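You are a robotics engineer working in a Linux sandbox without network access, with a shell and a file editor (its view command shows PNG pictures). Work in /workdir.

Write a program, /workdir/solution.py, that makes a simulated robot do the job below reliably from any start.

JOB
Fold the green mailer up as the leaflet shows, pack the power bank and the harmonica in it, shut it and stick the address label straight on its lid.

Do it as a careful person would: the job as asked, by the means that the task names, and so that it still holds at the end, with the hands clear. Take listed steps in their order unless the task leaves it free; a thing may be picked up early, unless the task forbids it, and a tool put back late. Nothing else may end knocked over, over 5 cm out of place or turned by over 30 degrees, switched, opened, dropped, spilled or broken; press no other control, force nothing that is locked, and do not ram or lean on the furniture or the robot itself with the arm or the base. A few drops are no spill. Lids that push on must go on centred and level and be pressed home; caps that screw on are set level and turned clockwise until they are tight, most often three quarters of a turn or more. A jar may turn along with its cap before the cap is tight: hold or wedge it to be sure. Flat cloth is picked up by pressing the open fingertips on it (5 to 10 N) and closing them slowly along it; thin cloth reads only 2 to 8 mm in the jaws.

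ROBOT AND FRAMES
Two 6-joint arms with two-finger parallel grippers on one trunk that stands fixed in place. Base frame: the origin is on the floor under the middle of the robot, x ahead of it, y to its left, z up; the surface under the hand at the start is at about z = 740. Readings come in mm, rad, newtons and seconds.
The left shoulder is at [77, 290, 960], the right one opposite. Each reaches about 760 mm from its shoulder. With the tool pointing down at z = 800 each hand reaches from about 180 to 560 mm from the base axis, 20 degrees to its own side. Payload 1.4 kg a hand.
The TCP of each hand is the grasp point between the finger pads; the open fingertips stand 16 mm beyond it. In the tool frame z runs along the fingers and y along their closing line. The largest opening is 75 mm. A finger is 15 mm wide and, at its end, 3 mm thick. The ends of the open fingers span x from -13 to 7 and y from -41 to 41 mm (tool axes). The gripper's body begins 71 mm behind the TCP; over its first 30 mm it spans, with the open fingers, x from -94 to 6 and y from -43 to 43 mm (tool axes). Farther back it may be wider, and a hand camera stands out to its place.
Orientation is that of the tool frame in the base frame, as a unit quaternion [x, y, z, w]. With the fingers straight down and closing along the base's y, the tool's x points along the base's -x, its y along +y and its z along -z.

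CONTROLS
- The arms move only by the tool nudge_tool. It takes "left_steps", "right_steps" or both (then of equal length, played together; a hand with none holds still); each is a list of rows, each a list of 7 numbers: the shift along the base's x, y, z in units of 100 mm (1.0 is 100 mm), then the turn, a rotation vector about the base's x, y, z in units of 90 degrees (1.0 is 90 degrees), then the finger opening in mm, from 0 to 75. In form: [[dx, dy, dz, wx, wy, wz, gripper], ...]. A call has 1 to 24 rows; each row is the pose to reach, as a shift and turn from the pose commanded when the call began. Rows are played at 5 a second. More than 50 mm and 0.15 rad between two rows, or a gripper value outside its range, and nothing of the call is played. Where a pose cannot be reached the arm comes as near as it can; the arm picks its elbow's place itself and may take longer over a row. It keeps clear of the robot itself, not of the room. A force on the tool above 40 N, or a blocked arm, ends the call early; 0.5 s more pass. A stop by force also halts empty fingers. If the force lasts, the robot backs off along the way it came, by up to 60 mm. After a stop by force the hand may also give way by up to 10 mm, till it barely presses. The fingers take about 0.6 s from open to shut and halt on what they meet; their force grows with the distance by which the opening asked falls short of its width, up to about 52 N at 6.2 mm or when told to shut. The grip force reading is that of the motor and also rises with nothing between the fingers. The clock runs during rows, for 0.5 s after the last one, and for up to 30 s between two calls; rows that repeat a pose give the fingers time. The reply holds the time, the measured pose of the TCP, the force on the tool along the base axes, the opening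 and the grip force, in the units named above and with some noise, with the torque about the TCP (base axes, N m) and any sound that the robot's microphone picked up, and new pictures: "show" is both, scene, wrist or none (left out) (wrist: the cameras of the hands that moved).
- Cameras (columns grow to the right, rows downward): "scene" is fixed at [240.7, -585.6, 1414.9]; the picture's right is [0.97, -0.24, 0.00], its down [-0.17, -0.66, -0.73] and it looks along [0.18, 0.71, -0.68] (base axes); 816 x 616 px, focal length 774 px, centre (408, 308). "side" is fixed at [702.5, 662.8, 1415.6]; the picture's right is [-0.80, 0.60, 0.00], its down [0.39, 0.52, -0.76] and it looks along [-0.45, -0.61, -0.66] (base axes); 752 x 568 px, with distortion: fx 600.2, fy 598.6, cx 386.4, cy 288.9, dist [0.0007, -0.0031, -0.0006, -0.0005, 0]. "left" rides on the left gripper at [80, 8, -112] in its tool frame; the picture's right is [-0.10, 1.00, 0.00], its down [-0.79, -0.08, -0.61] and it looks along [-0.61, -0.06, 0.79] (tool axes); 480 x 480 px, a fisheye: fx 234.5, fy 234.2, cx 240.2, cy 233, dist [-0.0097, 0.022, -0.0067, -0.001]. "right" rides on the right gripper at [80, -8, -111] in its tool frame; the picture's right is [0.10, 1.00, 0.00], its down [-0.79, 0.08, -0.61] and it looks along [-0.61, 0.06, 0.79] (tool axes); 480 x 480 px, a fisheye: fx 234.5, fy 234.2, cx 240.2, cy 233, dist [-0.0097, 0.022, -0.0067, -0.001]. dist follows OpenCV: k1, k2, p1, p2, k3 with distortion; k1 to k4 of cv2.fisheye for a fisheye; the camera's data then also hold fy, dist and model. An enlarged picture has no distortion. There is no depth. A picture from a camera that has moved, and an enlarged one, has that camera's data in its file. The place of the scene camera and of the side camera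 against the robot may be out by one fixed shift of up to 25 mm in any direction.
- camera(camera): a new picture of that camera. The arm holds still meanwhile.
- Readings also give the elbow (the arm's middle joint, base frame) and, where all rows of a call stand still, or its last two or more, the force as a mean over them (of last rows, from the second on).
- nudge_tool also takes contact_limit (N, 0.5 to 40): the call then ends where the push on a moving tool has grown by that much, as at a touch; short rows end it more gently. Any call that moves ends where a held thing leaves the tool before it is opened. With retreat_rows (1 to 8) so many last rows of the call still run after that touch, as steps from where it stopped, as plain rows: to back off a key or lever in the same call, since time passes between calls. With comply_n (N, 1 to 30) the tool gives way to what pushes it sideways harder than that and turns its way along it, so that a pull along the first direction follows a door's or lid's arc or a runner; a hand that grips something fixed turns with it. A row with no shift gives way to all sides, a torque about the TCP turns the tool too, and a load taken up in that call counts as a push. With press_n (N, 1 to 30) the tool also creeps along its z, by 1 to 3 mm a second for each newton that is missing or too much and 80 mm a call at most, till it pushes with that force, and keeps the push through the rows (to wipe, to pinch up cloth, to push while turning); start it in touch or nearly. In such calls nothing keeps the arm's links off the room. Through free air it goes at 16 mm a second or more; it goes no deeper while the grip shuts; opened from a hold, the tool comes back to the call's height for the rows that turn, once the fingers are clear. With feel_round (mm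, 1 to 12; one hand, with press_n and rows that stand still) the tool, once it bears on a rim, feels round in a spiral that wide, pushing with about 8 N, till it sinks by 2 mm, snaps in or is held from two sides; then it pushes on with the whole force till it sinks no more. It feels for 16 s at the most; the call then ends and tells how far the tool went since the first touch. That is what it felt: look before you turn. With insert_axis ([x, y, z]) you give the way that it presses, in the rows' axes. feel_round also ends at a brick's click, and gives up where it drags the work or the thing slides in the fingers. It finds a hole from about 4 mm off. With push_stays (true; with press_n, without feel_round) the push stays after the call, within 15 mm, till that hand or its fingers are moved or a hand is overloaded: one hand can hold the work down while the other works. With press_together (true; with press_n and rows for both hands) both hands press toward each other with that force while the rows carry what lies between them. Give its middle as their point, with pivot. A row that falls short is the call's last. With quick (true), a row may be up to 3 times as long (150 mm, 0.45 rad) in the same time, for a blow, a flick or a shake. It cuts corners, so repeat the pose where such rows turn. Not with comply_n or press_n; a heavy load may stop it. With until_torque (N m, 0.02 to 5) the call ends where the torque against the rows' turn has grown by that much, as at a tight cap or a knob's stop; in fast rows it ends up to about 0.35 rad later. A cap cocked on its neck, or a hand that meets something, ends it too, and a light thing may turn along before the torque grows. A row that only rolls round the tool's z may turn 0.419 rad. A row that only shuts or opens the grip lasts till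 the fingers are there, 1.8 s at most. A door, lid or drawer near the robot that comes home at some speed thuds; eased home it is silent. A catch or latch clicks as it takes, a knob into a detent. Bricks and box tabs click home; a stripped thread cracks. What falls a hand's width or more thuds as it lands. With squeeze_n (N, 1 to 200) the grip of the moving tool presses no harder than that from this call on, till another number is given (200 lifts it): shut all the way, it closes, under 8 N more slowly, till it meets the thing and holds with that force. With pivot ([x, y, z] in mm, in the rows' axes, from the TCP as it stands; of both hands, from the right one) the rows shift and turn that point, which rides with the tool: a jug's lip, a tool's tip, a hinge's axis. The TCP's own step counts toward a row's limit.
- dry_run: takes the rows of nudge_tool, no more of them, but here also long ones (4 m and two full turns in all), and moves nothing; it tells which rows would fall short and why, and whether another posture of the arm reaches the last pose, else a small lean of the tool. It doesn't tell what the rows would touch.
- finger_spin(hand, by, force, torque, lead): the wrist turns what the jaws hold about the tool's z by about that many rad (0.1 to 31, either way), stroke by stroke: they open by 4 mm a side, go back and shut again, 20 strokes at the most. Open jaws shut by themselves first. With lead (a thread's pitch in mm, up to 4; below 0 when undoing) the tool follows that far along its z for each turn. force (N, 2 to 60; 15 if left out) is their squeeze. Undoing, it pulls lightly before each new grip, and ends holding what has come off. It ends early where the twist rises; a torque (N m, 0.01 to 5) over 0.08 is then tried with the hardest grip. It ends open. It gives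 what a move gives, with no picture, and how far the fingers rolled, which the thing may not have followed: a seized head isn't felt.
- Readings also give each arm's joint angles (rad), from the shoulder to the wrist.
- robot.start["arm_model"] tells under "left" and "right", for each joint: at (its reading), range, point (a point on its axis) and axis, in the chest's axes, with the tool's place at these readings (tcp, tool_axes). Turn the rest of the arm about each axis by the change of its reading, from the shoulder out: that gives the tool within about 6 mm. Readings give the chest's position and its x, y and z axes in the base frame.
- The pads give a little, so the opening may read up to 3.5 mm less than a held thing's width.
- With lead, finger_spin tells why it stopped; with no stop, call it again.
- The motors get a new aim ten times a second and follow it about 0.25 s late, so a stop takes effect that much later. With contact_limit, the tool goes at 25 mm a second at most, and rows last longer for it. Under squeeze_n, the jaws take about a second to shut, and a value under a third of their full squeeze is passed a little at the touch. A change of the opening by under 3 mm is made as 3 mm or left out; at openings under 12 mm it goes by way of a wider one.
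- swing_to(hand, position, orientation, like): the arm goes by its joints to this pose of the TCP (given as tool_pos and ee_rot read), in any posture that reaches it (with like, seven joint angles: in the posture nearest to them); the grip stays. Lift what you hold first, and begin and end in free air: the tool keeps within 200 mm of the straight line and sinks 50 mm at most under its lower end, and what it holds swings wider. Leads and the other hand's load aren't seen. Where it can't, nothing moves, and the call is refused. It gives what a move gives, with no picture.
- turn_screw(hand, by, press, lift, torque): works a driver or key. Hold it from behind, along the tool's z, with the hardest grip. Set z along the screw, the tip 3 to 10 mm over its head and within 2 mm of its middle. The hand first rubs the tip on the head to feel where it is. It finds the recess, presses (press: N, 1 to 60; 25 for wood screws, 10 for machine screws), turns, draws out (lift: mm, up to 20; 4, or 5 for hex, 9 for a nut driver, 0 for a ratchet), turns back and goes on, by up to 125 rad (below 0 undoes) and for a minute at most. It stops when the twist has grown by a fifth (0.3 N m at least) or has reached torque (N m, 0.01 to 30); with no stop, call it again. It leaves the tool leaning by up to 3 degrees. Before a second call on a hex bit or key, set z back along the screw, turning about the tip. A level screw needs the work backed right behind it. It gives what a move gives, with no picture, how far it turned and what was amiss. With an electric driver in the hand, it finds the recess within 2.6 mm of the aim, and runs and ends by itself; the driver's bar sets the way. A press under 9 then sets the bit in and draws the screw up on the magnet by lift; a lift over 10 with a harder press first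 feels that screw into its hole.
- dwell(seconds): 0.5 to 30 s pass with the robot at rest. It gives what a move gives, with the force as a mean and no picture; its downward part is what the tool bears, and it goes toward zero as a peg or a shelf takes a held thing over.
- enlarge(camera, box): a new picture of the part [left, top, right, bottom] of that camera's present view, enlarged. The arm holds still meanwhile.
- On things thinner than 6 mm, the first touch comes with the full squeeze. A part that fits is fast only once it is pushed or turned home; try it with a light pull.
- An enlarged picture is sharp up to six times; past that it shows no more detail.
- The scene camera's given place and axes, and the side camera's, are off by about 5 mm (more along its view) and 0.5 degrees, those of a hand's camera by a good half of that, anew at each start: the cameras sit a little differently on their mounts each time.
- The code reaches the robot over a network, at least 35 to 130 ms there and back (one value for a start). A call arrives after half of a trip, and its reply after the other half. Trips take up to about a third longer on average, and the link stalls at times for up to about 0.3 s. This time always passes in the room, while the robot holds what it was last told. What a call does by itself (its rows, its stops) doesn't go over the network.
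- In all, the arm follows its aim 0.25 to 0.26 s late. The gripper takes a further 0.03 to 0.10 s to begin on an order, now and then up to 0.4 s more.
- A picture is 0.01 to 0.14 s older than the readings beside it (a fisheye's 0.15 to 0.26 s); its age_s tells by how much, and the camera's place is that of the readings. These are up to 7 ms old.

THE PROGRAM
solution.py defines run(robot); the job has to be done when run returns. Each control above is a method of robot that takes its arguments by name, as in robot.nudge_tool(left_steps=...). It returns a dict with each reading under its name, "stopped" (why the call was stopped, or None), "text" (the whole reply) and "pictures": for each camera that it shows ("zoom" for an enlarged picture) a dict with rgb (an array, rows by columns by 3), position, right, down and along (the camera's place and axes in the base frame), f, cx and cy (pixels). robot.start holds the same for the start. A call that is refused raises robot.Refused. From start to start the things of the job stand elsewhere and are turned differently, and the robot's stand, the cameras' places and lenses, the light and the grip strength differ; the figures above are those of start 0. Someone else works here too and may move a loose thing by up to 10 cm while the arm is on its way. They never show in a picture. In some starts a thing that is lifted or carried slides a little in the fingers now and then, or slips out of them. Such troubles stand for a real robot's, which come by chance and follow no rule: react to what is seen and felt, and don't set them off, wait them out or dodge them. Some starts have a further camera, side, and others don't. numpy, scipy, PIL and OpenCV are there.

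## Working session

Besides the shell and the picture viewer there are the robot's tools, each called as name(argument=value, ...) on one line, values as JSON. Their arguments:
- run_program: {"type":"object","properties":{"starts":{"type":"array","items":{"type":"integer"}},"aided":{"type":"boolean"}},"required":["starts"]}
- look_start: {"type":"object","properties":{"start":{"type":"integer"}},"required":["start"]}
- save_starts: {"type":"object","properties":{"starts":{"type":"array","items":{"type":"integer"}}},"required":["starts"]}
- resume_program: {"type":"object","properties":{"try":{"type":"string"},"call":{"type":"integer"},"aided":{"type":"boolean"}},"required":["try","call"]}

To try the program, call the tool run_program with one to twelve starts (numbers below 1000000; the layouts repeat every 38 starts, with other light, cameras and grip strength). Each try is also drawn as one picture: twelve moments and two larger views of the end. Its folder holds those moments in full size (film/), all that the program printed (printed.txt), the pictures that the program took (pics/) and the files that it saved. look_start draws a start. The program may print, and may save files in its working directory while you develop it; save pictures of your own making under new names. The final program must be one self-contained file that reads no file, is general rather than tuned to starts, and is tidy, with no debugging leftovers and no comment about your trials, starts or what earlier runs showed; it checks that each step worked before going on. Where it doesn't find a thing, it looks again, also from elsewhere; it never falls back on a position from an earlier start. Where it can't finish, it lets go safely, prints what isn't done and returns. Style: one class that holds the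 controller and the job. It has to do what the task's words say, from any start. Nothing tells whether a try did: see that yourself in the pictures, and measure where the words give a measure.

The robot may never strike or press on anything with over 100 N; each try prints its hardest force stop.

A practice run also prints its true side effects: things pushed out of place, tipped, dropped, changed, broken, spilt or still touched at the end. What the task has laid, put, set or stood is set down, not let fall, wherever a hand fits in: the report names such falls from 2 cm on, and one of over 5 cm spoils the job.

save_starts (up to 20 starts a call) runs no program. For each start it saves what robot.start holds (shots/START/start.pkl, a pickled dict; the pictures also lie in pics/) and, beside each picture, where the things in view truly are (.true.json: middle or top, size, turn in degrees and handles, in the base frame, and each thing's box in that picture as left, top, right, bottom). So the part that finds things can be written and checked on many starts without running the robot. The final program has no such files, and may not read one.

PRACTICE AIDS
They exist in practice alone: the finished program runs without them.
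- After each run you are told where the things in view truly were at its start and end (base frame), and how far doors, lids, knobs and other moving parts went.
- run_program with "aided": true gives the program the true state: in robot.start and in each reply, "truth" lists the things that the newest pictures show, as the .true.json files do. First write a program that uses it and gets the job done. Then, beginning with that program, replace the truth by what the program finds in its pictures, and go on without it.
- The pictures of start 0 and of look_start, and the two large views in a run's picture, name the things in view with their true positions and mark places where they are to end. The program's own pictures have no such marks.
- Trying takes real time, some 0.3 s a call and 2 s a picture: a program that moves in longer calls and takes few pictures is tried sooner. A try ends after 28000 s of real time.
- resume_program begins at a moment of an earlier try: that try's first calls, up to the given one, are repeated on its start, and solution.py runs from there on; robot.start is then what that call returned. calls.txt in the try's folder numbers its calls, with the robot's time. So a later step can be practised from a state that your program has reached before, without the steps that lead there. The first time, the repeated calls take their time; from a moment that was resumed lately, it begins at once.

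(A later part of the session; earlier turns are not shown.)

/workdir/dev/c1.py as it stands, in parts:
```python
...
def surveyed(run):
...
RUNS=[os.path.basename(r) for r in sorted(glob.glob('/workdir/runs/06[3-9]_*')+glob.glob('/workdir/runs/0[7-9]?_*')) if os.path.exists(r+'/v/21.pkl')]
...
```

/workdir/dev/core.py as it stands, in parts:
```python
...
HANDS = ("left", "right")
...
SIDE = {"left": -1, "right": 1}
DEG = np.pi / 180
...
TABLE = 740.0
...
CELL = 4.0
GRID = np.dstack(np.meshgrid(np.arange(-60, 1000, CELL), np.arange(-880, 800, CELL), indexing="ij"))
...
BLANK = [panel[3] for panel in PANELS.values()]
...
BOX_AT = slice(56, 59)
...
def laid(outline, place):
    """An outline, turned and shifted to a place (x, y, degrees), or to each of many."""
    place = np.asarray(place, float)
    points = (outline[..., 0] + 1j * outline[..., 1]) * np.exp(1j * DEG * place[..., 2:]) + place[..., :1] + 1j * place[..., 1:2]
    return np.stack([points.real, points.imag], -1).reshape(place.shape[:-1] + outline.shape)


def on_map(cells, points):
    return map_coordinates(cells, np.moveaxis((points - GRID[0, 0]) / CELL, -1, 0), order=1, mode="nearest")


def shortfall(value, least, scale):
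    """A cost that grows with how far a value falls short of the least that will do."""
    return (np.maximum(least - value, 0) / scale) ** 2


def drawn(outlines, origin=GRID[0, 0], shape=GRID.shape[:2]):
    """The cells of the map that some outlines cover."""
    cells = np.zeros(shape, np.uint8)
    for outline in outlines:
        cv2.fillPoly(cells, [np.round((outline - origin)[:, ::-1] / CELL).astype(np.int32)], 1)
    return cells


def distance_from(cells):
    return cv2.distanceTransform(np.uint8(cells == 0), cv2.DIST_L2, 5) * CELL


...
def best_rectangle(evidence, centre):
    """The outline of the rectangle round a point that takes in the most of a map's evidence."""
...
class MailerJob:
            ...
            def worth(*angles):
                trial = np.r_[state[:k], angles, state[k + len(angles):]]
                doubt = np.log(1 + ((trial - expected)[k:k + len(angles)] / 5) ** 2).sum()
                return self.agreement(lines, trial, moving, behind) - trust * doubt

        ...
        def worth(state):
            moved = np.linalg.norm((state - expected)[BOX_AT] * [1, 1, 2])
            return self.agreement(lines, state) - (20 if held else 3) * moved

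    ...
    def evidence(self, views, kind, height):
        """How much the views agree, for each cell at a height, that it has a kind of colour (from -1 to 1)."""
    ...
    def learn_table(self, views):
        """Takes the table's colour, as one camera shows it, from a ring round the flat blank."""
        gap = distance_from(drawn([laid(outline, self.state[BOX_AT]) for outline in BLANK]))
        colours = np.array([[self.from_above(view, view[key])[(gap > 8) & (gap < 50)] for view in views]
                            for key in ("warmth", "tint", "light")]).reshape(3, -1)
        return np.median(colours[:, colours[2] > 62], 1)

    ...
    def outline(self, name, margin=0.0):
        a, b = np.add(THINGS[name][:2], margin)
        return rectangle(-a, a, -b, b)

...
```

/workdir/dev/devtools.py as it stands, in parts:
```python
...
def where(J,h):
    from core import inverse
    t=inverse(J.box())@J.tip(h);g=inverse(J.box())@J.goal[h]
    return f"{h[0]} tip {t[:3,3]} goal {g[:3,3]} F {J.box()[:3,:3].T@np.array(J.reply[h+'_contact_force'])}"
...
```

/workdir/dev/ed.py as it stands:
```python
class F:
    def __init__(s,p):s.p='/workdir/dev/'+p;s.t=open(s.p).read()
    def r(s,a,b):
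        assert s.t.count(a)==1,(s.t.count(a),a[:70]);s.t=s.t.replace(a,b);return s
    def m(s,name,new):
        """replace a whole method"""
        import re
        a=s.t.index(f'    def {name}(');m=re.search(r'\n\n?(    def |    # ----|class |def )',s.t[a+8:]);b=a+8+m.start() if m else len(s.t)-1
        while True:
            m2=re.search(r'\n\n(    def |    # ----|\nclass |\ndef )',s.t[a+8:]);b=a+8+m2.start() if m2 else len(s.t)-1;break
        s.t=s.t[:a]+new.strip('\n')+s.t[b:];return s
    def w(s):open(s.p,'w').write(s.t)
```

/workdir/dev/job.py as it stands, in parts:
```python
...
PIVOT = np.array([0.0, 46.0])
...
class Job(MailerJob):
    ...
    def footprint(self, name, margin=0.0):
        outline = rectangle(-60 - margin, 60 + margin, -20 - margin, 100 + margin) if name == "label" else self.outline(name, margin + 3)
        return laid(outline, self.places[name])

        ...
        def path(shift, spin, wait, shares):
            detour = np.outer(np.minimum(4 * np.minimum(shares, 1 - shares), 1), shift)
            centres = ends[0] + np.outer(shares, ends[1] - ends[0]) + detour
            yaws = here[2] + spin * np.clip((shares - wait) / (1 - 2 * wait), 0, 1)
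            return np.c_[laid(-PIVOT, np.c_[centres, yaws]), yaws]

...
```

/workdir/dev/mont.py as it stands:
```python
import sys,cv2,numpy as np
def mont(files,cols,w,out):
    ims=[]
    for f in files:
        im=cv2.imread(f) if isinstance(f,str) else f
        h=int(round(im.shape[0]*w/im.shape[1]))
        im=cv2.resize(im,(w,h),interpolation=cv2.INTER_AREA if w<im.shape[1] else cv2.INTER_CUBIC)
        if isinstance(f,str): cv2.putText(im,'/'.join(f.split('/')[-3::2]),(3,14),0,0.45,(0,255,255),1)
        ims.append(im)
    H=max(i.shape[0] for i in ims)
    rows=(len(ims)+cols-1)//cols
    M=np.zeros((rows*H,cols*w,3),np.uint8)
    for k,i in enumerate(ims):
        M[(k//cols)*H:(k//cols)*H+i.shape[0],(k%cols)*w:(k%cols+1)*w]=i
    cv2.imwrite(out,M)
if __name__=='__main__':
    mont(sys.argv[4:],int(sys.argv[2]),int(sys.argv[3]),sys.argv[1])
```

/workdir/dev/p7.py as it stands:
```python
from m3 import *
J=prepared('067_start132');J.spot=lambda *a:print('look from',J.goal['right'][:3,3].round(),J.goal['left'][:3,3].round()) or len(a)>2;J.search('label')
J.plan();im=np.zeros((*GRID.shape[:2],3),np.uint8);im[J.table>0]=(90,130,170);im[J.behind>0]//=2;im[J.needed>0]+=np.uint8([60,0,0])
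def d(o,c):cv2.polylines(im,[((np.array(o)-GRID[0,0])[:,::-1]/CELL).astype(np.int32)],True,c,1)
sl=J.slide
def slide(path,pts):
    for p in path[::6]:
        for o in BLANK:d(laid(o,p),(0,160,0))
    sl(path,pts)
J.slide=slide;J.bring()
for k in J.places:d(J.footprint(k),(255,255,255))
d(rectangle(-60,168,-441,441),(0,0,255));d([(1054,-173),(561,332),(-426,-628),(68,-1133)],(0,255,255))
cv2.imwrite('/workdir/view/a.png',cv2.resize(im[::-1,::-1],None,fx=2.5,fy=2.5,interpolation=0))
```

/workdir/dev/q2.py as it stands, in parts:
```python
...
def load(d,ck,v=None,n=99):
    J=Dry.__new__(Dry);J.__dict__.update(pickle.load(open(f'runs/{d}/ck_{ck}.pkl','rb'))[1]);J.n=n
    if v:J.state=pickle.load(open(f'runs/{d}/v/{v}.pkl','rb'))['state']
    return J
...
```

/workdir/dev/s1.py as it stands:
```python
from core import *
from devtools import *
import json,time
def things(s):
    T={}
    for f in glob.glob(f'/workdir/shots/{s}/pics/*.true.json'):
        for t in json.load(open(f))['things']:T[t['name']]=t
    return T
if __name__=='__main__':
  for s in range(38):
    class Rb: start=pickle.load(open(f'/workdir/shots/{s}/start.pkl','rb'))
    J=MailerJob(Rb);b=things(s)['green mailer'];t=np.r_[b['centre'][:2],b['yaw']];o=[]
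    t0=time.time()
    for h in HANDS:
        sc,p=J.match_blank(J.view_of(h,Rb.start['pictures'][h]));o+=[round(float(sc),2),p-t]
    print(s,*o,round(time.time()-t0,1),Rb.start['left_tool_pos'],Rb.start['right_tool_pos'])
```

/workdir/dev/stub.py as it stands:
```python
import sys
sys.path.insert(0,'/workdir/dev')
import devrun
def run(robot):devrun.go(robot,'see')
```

View /workdir/view/a.png

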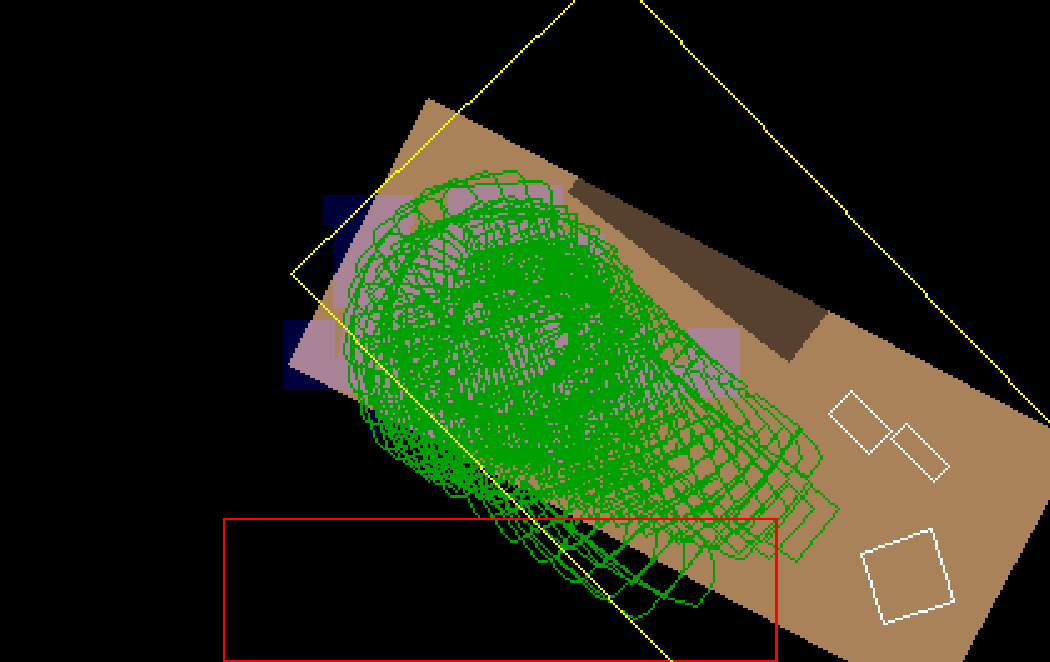

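```bash
cd /workdir/dev; export OMP_NUM_THREADS=1 OPENBLAS_NUM_THREADS=1; cat > p8.py <<'E'
from c1 import *
from mont import mont
from multiprocessing import Pool
def ev(run):
    J,V=surveyed(run);J.table_colour={h:J.learn_table([v for v in V if v['hand']==h]) for h in HANDS}
    t=J.evidence(V,'table',TABLE);blank=distance_from(drawn([laid(o,J.state[BOX_AT]) for o in BLANK]))
    return np.float32(t),np.float32(blank),J.state[BOX_AT]
if __name__=='__main__':
    import os
    if not os.path.exists('/tmp/ev.pkl'):
        with Pool(2) as p:pickle.dump(dict(zip(RUNS,p.map(ev,RUNS))),open('/tmp/ev.pkl','wb'))
    E=pickle.load(open('/tmp/ev.pkl','rb'));ims=[]
    for r in ('067_start132','072_start171','072_start162','066_start87'):
        t,b,s=E[r];im=cv2.cvtColor(np.uint8(127+127*t),cv2.COLOR_GRAY2BGR)
        o=best_rectangle(np.where(b<8,0,t),laid(PIVOT,s));cv2.polylines(im,[((o-GRID[0,0])[:,::-1]/CELL).astype(np.int32)],True,(0,0,255),1);ims.append(np.ascontiguousarray(im[::-1,::-1]))
    mont(ims,2,600,'/workdir/view/a.png')
E
time python p8.py
```

```text
real	0m21.495s
user	0m32.731s
sys	0m1.554s
```

View /workdir/view/a.png

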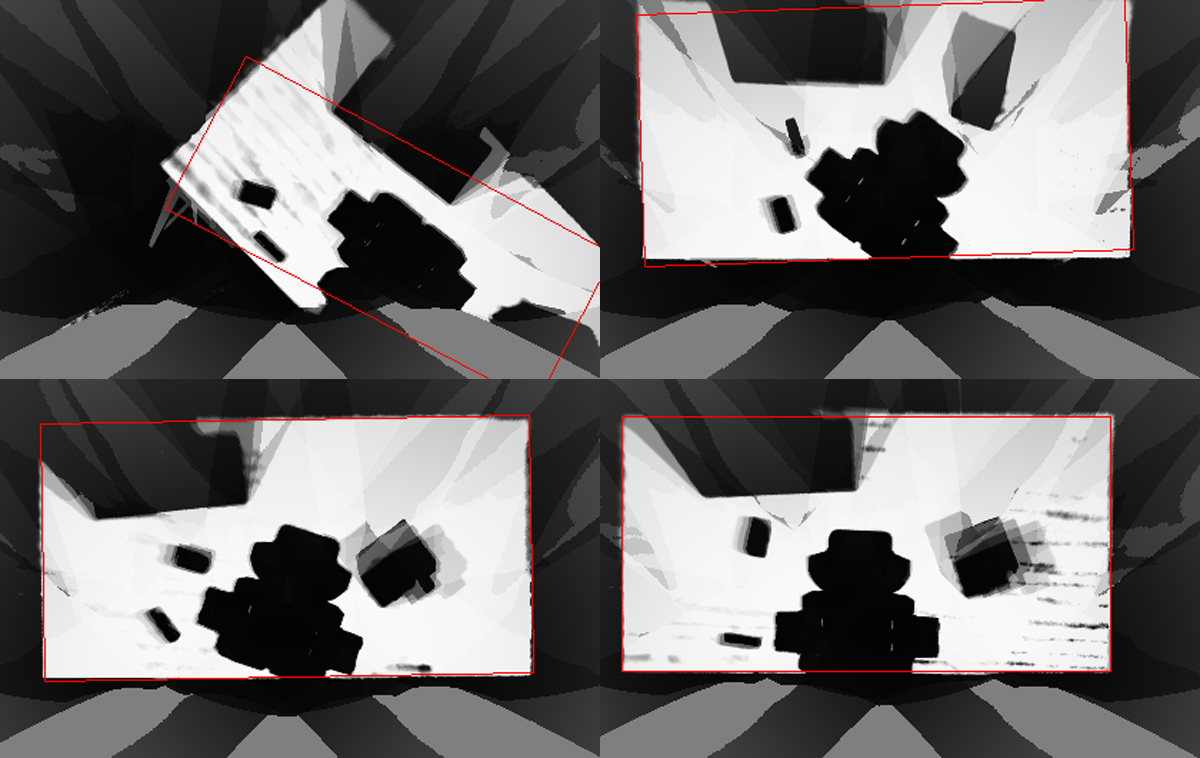

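```bash
cd /workdir/dev; export OMP_NUM_THREADS=1 OPENBLAS_NUM_THREADS=1; cat > p9.py <<'E'
from c1 import *
from mont import mont
from multiprocessing import Pool
E=pickle.load(open('/tmp/ev.pkl','rb'))
def f(r):
    t,b,s=E[r];out=[]
    for w in (1,0.4,0.25):
        out.append(best_rectangle(np.where(b<8,0,np.maximum(t,w*t)),laid(PIVOT,s)))
    return out
def desc(o):
    a,b=o[1]-o[0],o[2]-o[1]
    if np.linalg.norm(a)<np.linalg.norm(b):a,b=b,a
    return np.linalg.norm(a),np.linalg.norm(b),(np.arctan2(a[1],a[0])/DEG)%180
with Pool(2) as p:R=p.map(f,list(E))
D=np.array([[desc(o) for o in os] for os in R])
for k in range(3):print('len',np.percentile(D[:,k,0],[0,10,50,90,100]).round(),'wid',np.percentile(D[:,k,1],[0,10,50,90,100]).round())
odd=[i for i in range(len(R)) if abs(D[i,1:]-D[i,0]).max(0)@[1/50,1/40,1/3]>1.5]
ims=[]
for i in odd[:12]:
    r=list(E)[i];print(r,D[i].round().tolist());t=E[r][0];im=cv2.cvtColor(np.uint8(127+127*t),cv2.COLOR_GRAY2BGR)
    for o,c in zip(R[i],((0,0,255),(0,200,0),(255,120,0))):cv2.polylines(im,[((o-GRID[0,0])[:,::-1]/CELL).astype(np.int32)],True,c,1)
    ims.append(np.ascontiguousarray(im[::-1,::-1]))
print(len(odd));mont(ims,3,420,'/workdir/view/a.png')
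E
time python p9.py
```

```text
len [ 952.0 1360.0 1368.0 1376.0 1376.0] wid [480.0 668.0 712.0 720.0 728.0]
len [1160.0 1360.0 1368.0 1376.0 1384.0] wid [664.0 708.0 728.0 728.0 736.0]
len [1152.0 1368.0 1368.0 1376.0 1384.0] wid [672.0 716.0 728.0 732.0 736.0]
064_start51 [[1376.0, 688.0, 91.0], [1384.0, 720.0, 90.0], [1376.0, 736.0, 91.0]]
066_start84 [[1368.0, 504.0, 91.0], [1376.0, 728.0, 91.0], [1376.0, 728.0, 91.0]]
067_start130 [[952.0, 720.0, 88.0], [1360.0, 728.0, 89.0], [1360.0, 728.0, 89.0]]
067_start132 [[1176.0, 480.0, 62.0], [1160.0, 664.0, 50.0], [1152.0, 696.0, 47.0]]
067_start135 [[1360.0, 480.0, 89.0], [1360.0, 712.0, 90.0], [1368.0, 712.0, 90.0]]
072_start152 [[1360.0, 680.0, 92.0], [1368.0, 704.0, 91.0], [1368.0, 720.0, 90.0]]
072_start160 [[1368.0, 504.0, 91.0], [1376.0, 728.0, 91.0], [1376.0, 728.0, 91.0]]
7
real	0m47.603s
user	1m26.823s
sys	0m0.855s
```

View /workdir/view/a.png

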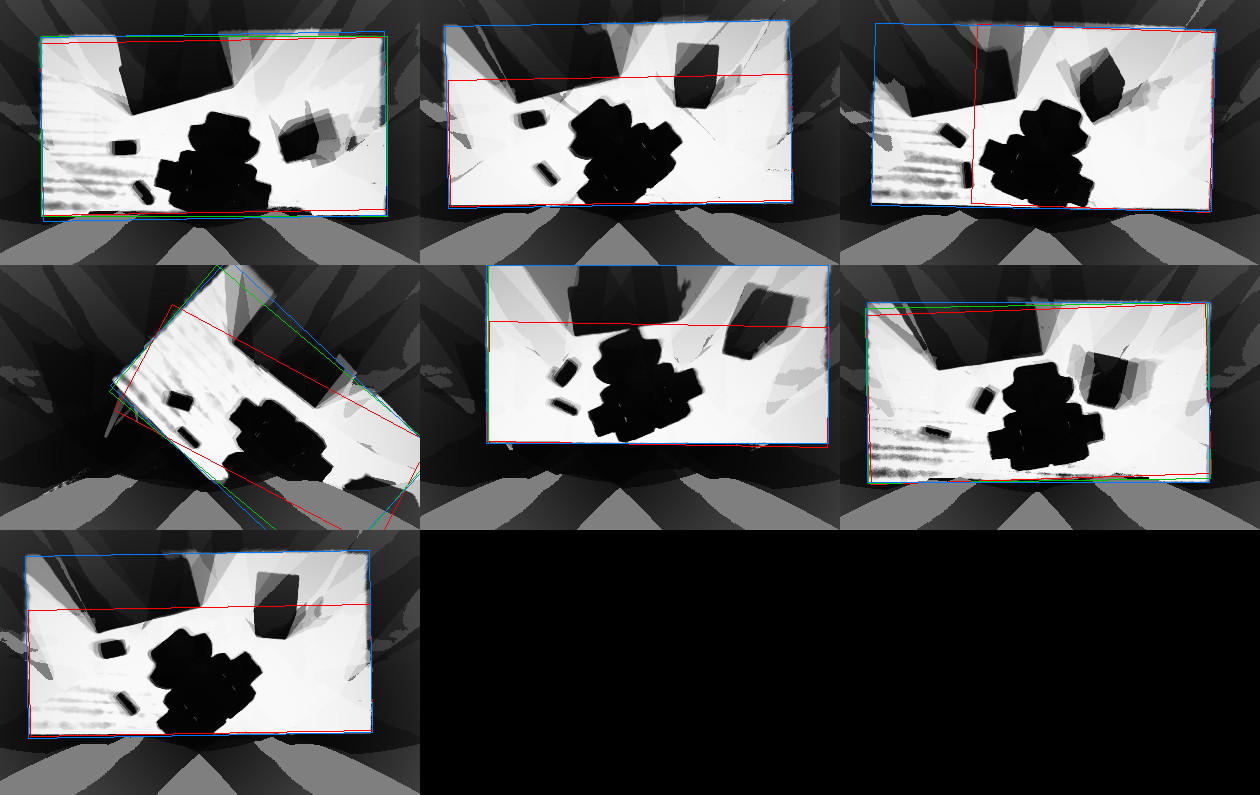

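```bash
cd /workdir/dev; export OMP_NUM_THREADS=1 OPENBLAS_NUM_THREADS=1; python - <<'E'
from ed import F
j=F('job.py')
j.r('''        top = drawn([best_rectangle(np.where(blank < 8, 0, table), laid(PIVOT, self.state[BOX_AT]))])
''','''        uncovered = np.where(blank < 8, 0, np.maximum(table, table / 4))
        top = drawn([best_rectangle(uncovered, laid(PIVOT, self.state[BOX_AT]))])
''')
j.m('free_places','''
    def free_places(self, name, hand, gap):
        """The cost of the best place where a hand may set a thing aside, and the places in order of their worth."""
        def crowding(place):
            return shortfall(on_map(others, laid(self.outline(name, 0), place)).min(), 30, 15)

        cells, here = GRID[::4, ::4].reshape(-1, 2), self.places[name][:2]
        others = distance_from(drawn([self.footprint(other, 60 * (other == "label")) for other in self.places if other != name]))
        tall = distance_from(self.behind | drawn([self.footprint("label")]))
        cost = (shortfall(gap, 78, 5) + shortfall(self.table, 60, 8) + shortfall(others, 75, 8)
                + shortfall(distance_from(self.behind), 95, 10) + (distance_from(1 - self.rear) / 15) ** 2)
        cost = cost[::4, ::4].ravel() + shortfall(cells[:, 0], 330, 50) + np.linalg.norm(cells - here, axis=1) / 200
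        cost += shortfall(-np.linalg.norm(cells - [80, -290 * SIDE[hand]], axis=1), -460, 30)
        cost += sum(shortfall(on_map(tall, here + share * (cells - here)), 50, 10) for share in (0.2, 0.4, 0.6, 0.8))
        return cost.min(), [place for k in cost.argsort()[:40:3]
                            for place in sorted((np.r_[cells[k], yaw] for yaw in (45, 90, 135)), key=crowding)]
''')
j.w()
E
python p7.py | cut -c1-120; python m3.py 067_start132 | grep '^  ' | grep -i 'reach\|J[0-9]\|lean\|arms\|offset' | cut -c1-100
```

```text
look from [ 340.0 -600.0  930.0] [290.0 340.0 950.0]
look from [ 280.0 -770.0  930.0] [290.0 340.0 950.0]
look from [ 220.0 -560.0  930.0] [290.0 340.0 950.0]
look from [  80.0 -620.0  930.0] [290.0 340.0 950.0]
look from [ 290.0 -340.0  950.0] [290.0 340.0 950.0]
plan left [ 400.0    0.0 -102.0] [425.0 -10.0 -93.0] [405.0 -50.0 -90.0] [405.0 -40.0 -93.0] [400.0 -60.0 -90.0]
route [ 60 120] -145.1 0 5.3
free power bank 38.1 3.3
aside power bank [ 324.0 -576.0   45.0]
free harmonica 38.7 13.6
aside harmonica [ 276.0 -672.0  135.0]
  bring:431 leaned -4 ('r',[-146.0,-125.0,48.0])
  bring:431 r:platform -24 [-161,-125,48]
stroke [ 378.6 -143.8   10.5] [120  90] [-120  -90] 2.1
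route [ 0 30] -103.5 0 2.3
stroke [397.6 -36.8 -57.4] [-75 135] [  75 -105] 0.0
route [15.0 15.0] -35.6 0 1.8
stroke [425.0 -10.0 -93.0] [-150  -45] [150  45] 0.0
route [-0.0 -0.0] 0.0 0 12.4
  bring:431 leaned -4 ('r',[-146.0,-125.0,48.0])
  calibrate:241 reach -7 ('l',[-40,10,130])
  sweep_back:617 reach -3 ('l',[164,188,75])
  start_front:644 reach -3 ('l',[50,150,63])
  hold:88 offset -3 ('l',[45,32,3])
  crease_front:666 leaned -7 ('r',[62.0,-119.0,27.0])
  fold_ears:1238 reach -6 ('l',[160,114,92])
  roll_side:814 offset -7 ('l',[87,-12,60])
  pack:871 leaned -5 ('r',[455.0,-66.0,64.0])
```

View /workdir/view/a.png

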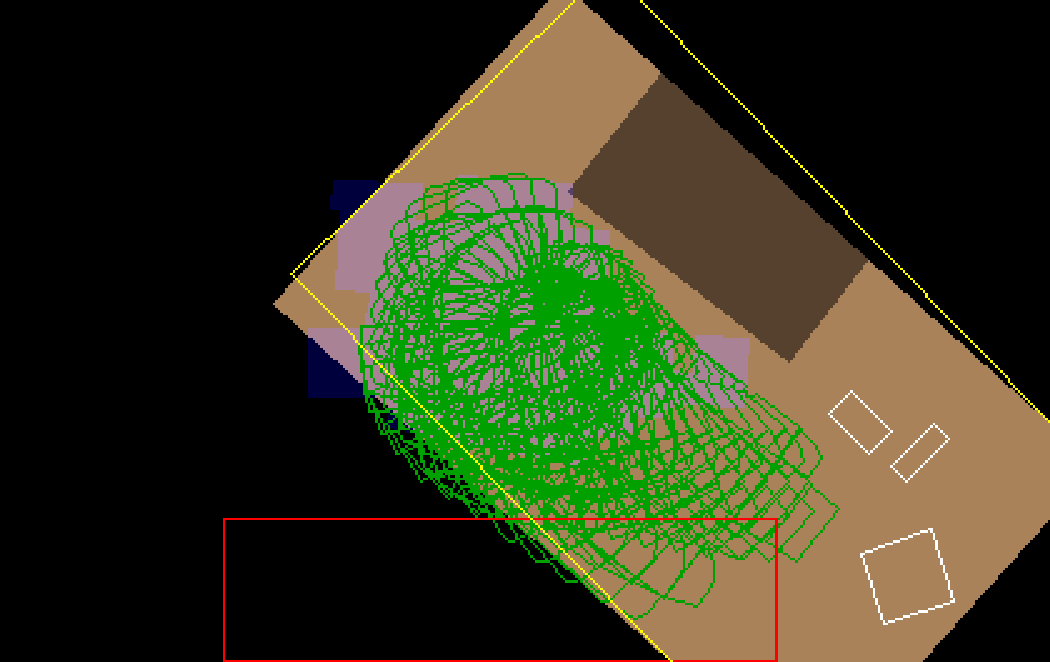

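```bash
cd /workdir/dev; cp stub.py ../solution.py; cat sm.sh; cat devrun.py | head -70
```

```text
#!/bin/bash
# one line per start: steps that were repeated, troubles, fixes, end
for d in /workdir/runs/$1_start*; do echo "== ${d##*start} $(tail -1 $d/log.txt) | $(tail -1 $d/printed.txt | cut -c1-90)"; grep STEP $d/log.txt | sed 's/.*STEP //' | uniq -c | awk '$1>1' | tr -s ' ' | tr '\n' ';'; grep -E "TROUBLE|FIXED|draw in|Error" $d/log.txt | cut -c1-70 | tr '\n' ';'; echo; done
import sys,pickle,traceback,os
import job
from job import *
from devtools import *
KEEP=('hand','grip','lens','rgb','read','joints','way')
def slim(v):return {k:v[k] for k in KEEP}
def brief(f):return str({k.replace('right ','R').replace('left ','L'):round(v) for k,v in f.items() if abs(v)>1.4 and not(abs(v-90)<5.5 and k not in('lid','tuck') and 'wing' not in k)}).replace("'","").replace(' ','')
def true_box(reply):
    T=truth(reply);b=T.get('green mailer');A=[]
    for t in T.values():
        if 'pivot' in t:
            k=list(folds({'truth':[t]}))[0]
            if PANELS[k][0]=='base':A.append((PANELS[k][1][:2],t['pivot'][:2]))
    if b:A.append(([0,0],b['centre'][:2]))
    if len(A)<2:return np.r_[b['centre'][:2],b['yaw']] if b else None
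    a=np.array([x for x,_ in A],float);c=np.array([x for _,x in A],float);am,cm=a.mean(0),c.mean(0);a-=am;c-=cm
    y=np.degrees(np.arctan2((a[:,0]*c[:,1]-a[:,1]*c[:,0]).sum(),(a*c).sum()))
    if b:y=b['yaw']+np.clip(wrapped(y-b['yaw']),-.5,.5);return np.r_[b['centre'][:2],y]
    return np.r_[cm-laid(am,[0,0,y]),y]
class D(Job):
    mode='sync';stop=None;looks=[]
    def log(s,*a):
        with open('log.txt','a') as f:print(*a,file=f)
    def trace(s,tag,hand,*a):
        if not isinstance(s.robot,Counter):return
        if tag=='TROUBLE':a=[str(sys.exc_info()[1])]
        if tag in('SOUND','NOTE') and not a:return
        a=[x if isinstance(x,(str,list,tuple)) else np.round(x,2 if np.ndim(x)==0 else 1) for x in a]
        if tag=='STEP':
            s.step=a[0];s.save()
            if s.stop and s.stop in a[0]:raise SystemExit
        if hand is None:return s.log(f'#{s.robot.n} t{s.reply["t"]:.0f}',tag,*a)
        f=brief(folds(s.reply));b=truth(s.reply).get('green mailer')
        if b:
            d=apply(inverse(s.box()),b['centre']);d=(round(d[0]),round(d[1]),round(wrapped(b['yaw']-s.state[58])),round(b['tilt']))
            if max(map(abs,d))>1:f+=f' box{d}'
        s.log(f'#{s.robot.n}' if tag else '   ',tag,*a,'err',s.local(hand)-s.local(hand,s.goal[hand][:3,3]),f)
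    def save(s):
        d={k:v for k,v in s.__dict__.items() if k!='robot' and not callable(v)};d['views']=[{'hand':v['hand']} for v in s.views]
        pickle.dump((s.robot.n,d),open(f'ck_{s.robot.n}.pkl','wb'))
    def look(s,hand):
        v=Job.look(s,hand);s.reply=dict(s.reply,truth=s.robot.last.get('truth',[]));os.makedirs('v',exist_ok=True);s.looks=s.looks[-1:]+[s.reply['truth']]
        pickle.dump(dict(slim(dict(v,grip=s.grip[hand])),state=s.state,seen=s.seen,spread=s.spread,holder=s.holder,places=s.places,colour=getattr(s,'table_colour',0),other=(s.joints[OTHER[hand]],s.grip[OTHER[hand]]),truth=s.reply['truth'],step=getattr(s,'step','')),open(f'v/{s.robot.n}.pkl','wb'));return v
    def fit_mailer(s,*a):
        s.counts=[];s.share=Job.fit_mailer(s,*a);return s.share
    def absorb(s,*a):
        n=Job.absorb(s,*a);s.counts=getattr(s,'counts',[])+[n];return n
    def find_blank(s,view):
        b=true_box(s.reply)
        if s.mode in('sync','fix') and not s.views and b is not None:
            share,place=s.match_blank(view);s.state[BOX_AT]=b;s.spread[BOX_AT,BOX_AT]=np.diag([.1,.1,.01]);s.views.append(view)
            g=s.state.copy();g[BOX_AT]=[*place[:2],b[2]+wrapped(place[2]-b[2])];return s.absorb(view,(14,10,7,5,3,2.5,2.5),g)>40
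        r=Job.find_blank(s,view)
        s.log('  blank',r,*([] if b is None else ['err',np.r_[(s.state[BOX_AT]-b)[:2],wrapped(s.state[58]-b[2])]]));return r
    def sight(s,hand,name):
        r=Job.sight(s,hand,name);t=truth(s.reply).get(name.replace('label','address label'));p=s.places[name]
        s.log('  sight',name,r and round(r,1),t and np.r_[p[:2]-t['centre'][:2],wrapped(2*(p[2]-t['yaw']))/2]);return r
    def see(s):
        if s.mode!='sync':
            s.looks=[];old=s.state[BOX_AT].copy();Job.see(s);f={};b=None
            for t in s.looks:f.update(folds({'truth':t}));c=true_box({'truth':t});b=b if c is None else c
            e=None if b is None else np.r_[(s.state[BOX_AT]-b)[:2],wrapped(s.state[58]-b[2])]
            mine={k:s.fold(k) for k in FOLD_AT};bad={k:v for k,v in f.items() if abs(s.fold(k)-v)>5 and not(s.holder[0] and k.startswith(s.holder[0]))}
            s.log(f'#{s.robot.n} see',s.state[BOX_AT],'moved',s.state[BOX_AT]-old,brief(mine),f'{s.share:.2f}',s.counts,'ERR',e,'TRUE'+str({k:round(v) for k,v in bad.items()}) if bad else '')
            if s.mode=='fix':
                for k,v in bad.items():
                    if abs(s.fold(k)-v)>15 and k.split()[-1] not in('top','inner'):s.state[FOLD_AT[k]]=s.seen[FOLD_AT[k]]=v;s.log('FIXED',k)
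            return
        f={};b=None
        for h in HANDS:
```

run_program(starts=[208,246], aided=true)

```text
start 208: the program ran to its end; ended at 900 s after 487 calls; force stops 0; side effects: none; picture: runs/076_start208/film.png
truly, at the start (base frame, mm): green mailer middle [287.0, -328.0, 741.0], turned 53.0 degrees; power bank middle [445.0, 79.0, 749.0], turned -107.0 degrees; green mailer inside top [284.0, -325.0, 743.0], turned 53.0 degrees; harmonica middle [309.0, 44.0, 749.0], turned -133.0 degrees; address label middle [65.0, -614.0, 815.0], turned -162.0 degrees; green mailer right lid wing middle [217.0, -131.0, 741.0], turned to 0.0 degrees (shut 90.0, open 0.0); green mailer right back ear middle [295.0, -175.0, 741.0], turned to 0.0 degrees (shut 90.0, open 0.0); green mailer front wall middle [357.0, -381.0, 741.0], turned to 0.0 degrees (shut 90.0, open 0.0); green mailer back wall middle [217.0, -274.0, 741.0], turned to -0.0 degrees (shut 90.0, open 0.0); green mailer right inner wall middle [407.0, -172.0, 741.0], turned to 0.0 degrees (shut 90.0, open 0.0); green mailer left outer wall middle [206.0, -433.0, 741.0], turned to -0.0 degrees (shut 90.0, open 0.0); green mailer right wall top middle [387.0, -197.0, 741.0], turned to 0.0 degrees (shut 90.0, open 0.0); green mailer right outer wall middle [368.0, -222.0, 741.0], turned to -0.0 degrees (shut 90.0, open 0.0); green mailer left front ear middle [279.0, -480.0, 741.0], turned to -0.0 degrees (shut 90.0, open 0.0); green mailer left back ear middle [141.0, -375.0, 741.0], turned to 0.0 degrees (shut 90.0, open 0.0); green mailer right front ear middle [432.0, -280.0, 741.0], turned to -0.0 degrees (shut 90.0, open 0.0)
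truly, at the end (base frame, mm): green mailer middle [409.0, -6.0, 742.0], turned -106.0 degrees; power bank middle [357.0, -550.0, 749.0], turned -135.0 degrees; green mailer inside top [413.0, -7.0, 743.0], turned -106.0 degrees; harmonica middle [269.0, -651.0, 749.0], turned 89.0 degrees; address label middle [65.0, -614.0, 815.0], turned -162.0 degrees; green mailer right inner wall middle [356.0, -195.0, 742.0], turned to -0.0 degrees (shut 90.0, open 0.0); green mailer right lid wing middle [458.0, -137.0, 856.0], turned to 0.2 degrees (shut 90.0, open 0.0); green mailer right wall top middle [365.0, -165.0, 742.0], turned to 0.4 degrees (shut 90.0, open 0.0); green mailer left front ear middle [370.0, 130.0, 769.0], turned to -37.3 degrees (shut 90.0, open 0.0); green mailer right outer wall middle [374.0, -134.0, 742.0], turned to -0.0 degrees (shut 90.0, open 0.0); green mailer right front ear middle [351.0, -92.0, 770.0], turned to 92.0 degrees (shut 90.0, open 0.0); green mailer right back ear middle [420.0, -114.0, 774.0], turned to 86.3 degrees (shut 90.0, open 0.0); green mailer left inner wall middle [463.0, 183.0, 742.0], turned to 0.1 degrees (shut 90.0, open 0.0); green mailer left wall top middle [454.0, 153.0, 742.0], turned to -0.1 degrees (shut 90.0, open 0.0); green mailer left outer wall middle [445.0, 121.0, 742.0], turned to 0.2 degrees (shut 90.0, open 0.0); green mailer left lid wing middle [511.0, 81.0, 857.0], turned to 22.3 degrees (shut 90.0, open 0.0)
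truly, parts that move: green mailer right lid wing turns from 90 (shut) to 0 (open) degrees: 0 at the start, 0 to 9 on the way, 0.2 at the end; green mailer right back ear turns from 90 (shut) to 0 (open) degrees: 0 at the start, -58.4 to 166 on the way, 86.3 at the end; green mailer front wall turns from 90 (shut) to 0 (open) degrees: 0 at the start, 0 to 158.2 on the way, 89.2 at the end; green mailer back wall turns from 90 (shut) to 0 (open) degrees: -0 at the start, -0.1 to 156.5 on the way, 78.4 at the end; green mailer right inner wall turns from 90 (shut) to 0 (open) degrees: 0 at the start, 0 to 0 on the way, -0 at the end; green mailer left outer wall turns from 90 (shut) to 0 (open) degrees: -0 at the start, -5.8 to 5.8 on the way, 0.2 at the end; green mailer right wall top turns from 90 (shut) to 0 (open) degrees: 0 at the start, 0 to 0.5 on the way, 0.4 at the end; green mailer right outer wall turns from 90 (shut) to 0 (open) degrees: -0 at the start, -0 to 1.3 on the way, -0 at the end
Backing off: the left hand cannot reach [570.0 110.0 822.0].
Trying again to turn the left back ear in.
Backing off: the left hand cannot reach [570.0 111.0 823.0].
Trying again to turn the left back ear in.
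Backing off: the left hand cannot reach [572.0 111.0 822.0].
Stopped: could not turn the left back ear in. Not done: folding its front and back, folding its sides, packing, shutting the lid, labelling.

start 246: the program ran to its end; ended at 1952 s after 1098 calls; force stops 1, the hardest at 44 N; side effects: none; picture: runs/076_start246/film.png
truly, at the start (base frame, mm): green mailer middle [287.0, -328.0, 741.0], turned 53.0 degrees; power bank middle [445.0, 79.0, 749.0], turned -107.0 degrees; green mailer inside top [284.0, -325.0, 743.0], turned 53.0 degrees; harmonica middle [309.0, 44.0, 749.0], turned -133.0 degrees; address label middle [65.0, -614.0, 815.0], turned -162.0 degrees; green mailer front wall middle [357.0, -381.0, 741.0], turned to 0.0 degrees (shut 90.0, open 0.0); green mailer left front ear middle [279.0, -480.0, 741.0], turned to -0.0 degrees (shut 90.0, open 0.0); green mailer right lid wing middle [217.0, -131.0, 741.0], turned to 0.0 degrees (shut 90.0, open 0.0); green mailer left outer wall middle [206.0, -433.0, 741.0], turned to -0.0 degrees (shut 90.0, open 0.0); green mailer right back ear middle [295.0, -175.0, 741.0], turned to 0.0 degrees (shut 90.0, open 0.0); green mailer left wall top middle [187.0, -458.0, 741.0], turned to 0.0 degrees (shut 90.0, open 0.0); green mailer back wall middle [217.0, -274.0, 741.0], turned to -0.0 degrees (shut 90.0, open 0.0); green mailer right front ear middle [432.0, -280.0, 741.0], turned to -0.0 degrees (shut 90.0, open 0.0); green mailer right outer wall middle [368.0, -222.0, 741.0], turned to -0.0 degrees (shut 90.0, open 0.0); green mailer left back ear middle [141.0, -375.0, 741.0], turned to 0.0 degrees (shut 90.0, open 0.0); green mailer left inner wall middle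 [167.0, -484.0, 741.0], turned to 0.0 degrees (shut 90.0, open 0.0)
truly, at the end (base frame, mm): 
truly, parts that move: green mailer front wall turns from 90 (shut) to 0 (open) degrees: 0 at the start, 0 to 158.3 on the way, 89.3 at the end; green mailer left front ear turns from 90 (shut) to 0 (open) degrees: -0 at the start, -69.6 to 163 on the way, 89.5 at the end; green mailer right lid wing turns from 90 (shut) to 0 (open) degrees: 0 at the start, -3.7 to 171.6 on the way, 94.7 at the end; green mailer left outer wall turns from 90 (shut) to 0 (open) degrees: -0 at the start, -6.2 to 90.5 on the way, 89.5 at the end; green mailer right back ear turns from 90 (shut) to 0 (open) degrees: 0 at the start, -56.7 to 163.2 on the way, 89.5 at the end; green mailer left wall top turns from 90 (shut) to 0 (open) degrees: 0 at the start, -0.3 to 99 on the way, 92.6 at the end; green mailer back wall turns from 90 (shut) to 0 (open) degrees: -0 at the start, -0.1 to 156 on the way, 90.8 at the end; green mailer right front ear turns from 90 (shut) to 0 (open) degrees: -0 at the start, -69.6 to 172 on the way, 89.5 at the end
Looking over the table again: the power bank cannot be taken.
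Looking over the table again: the power bank cannot be taken.
Trying again to lift the back wall.
Backing off: a hand met something.
Trying again to stick the label on.
Backing off: the right hand cannot reach [ 403.0 -704.0  898.0].
Trying again to stick the label on.
Backing off: the right hand cannot reach [ 397.0 -718.0  889.0].
Stopped: could not stick the label on. Not done: labelling.
```

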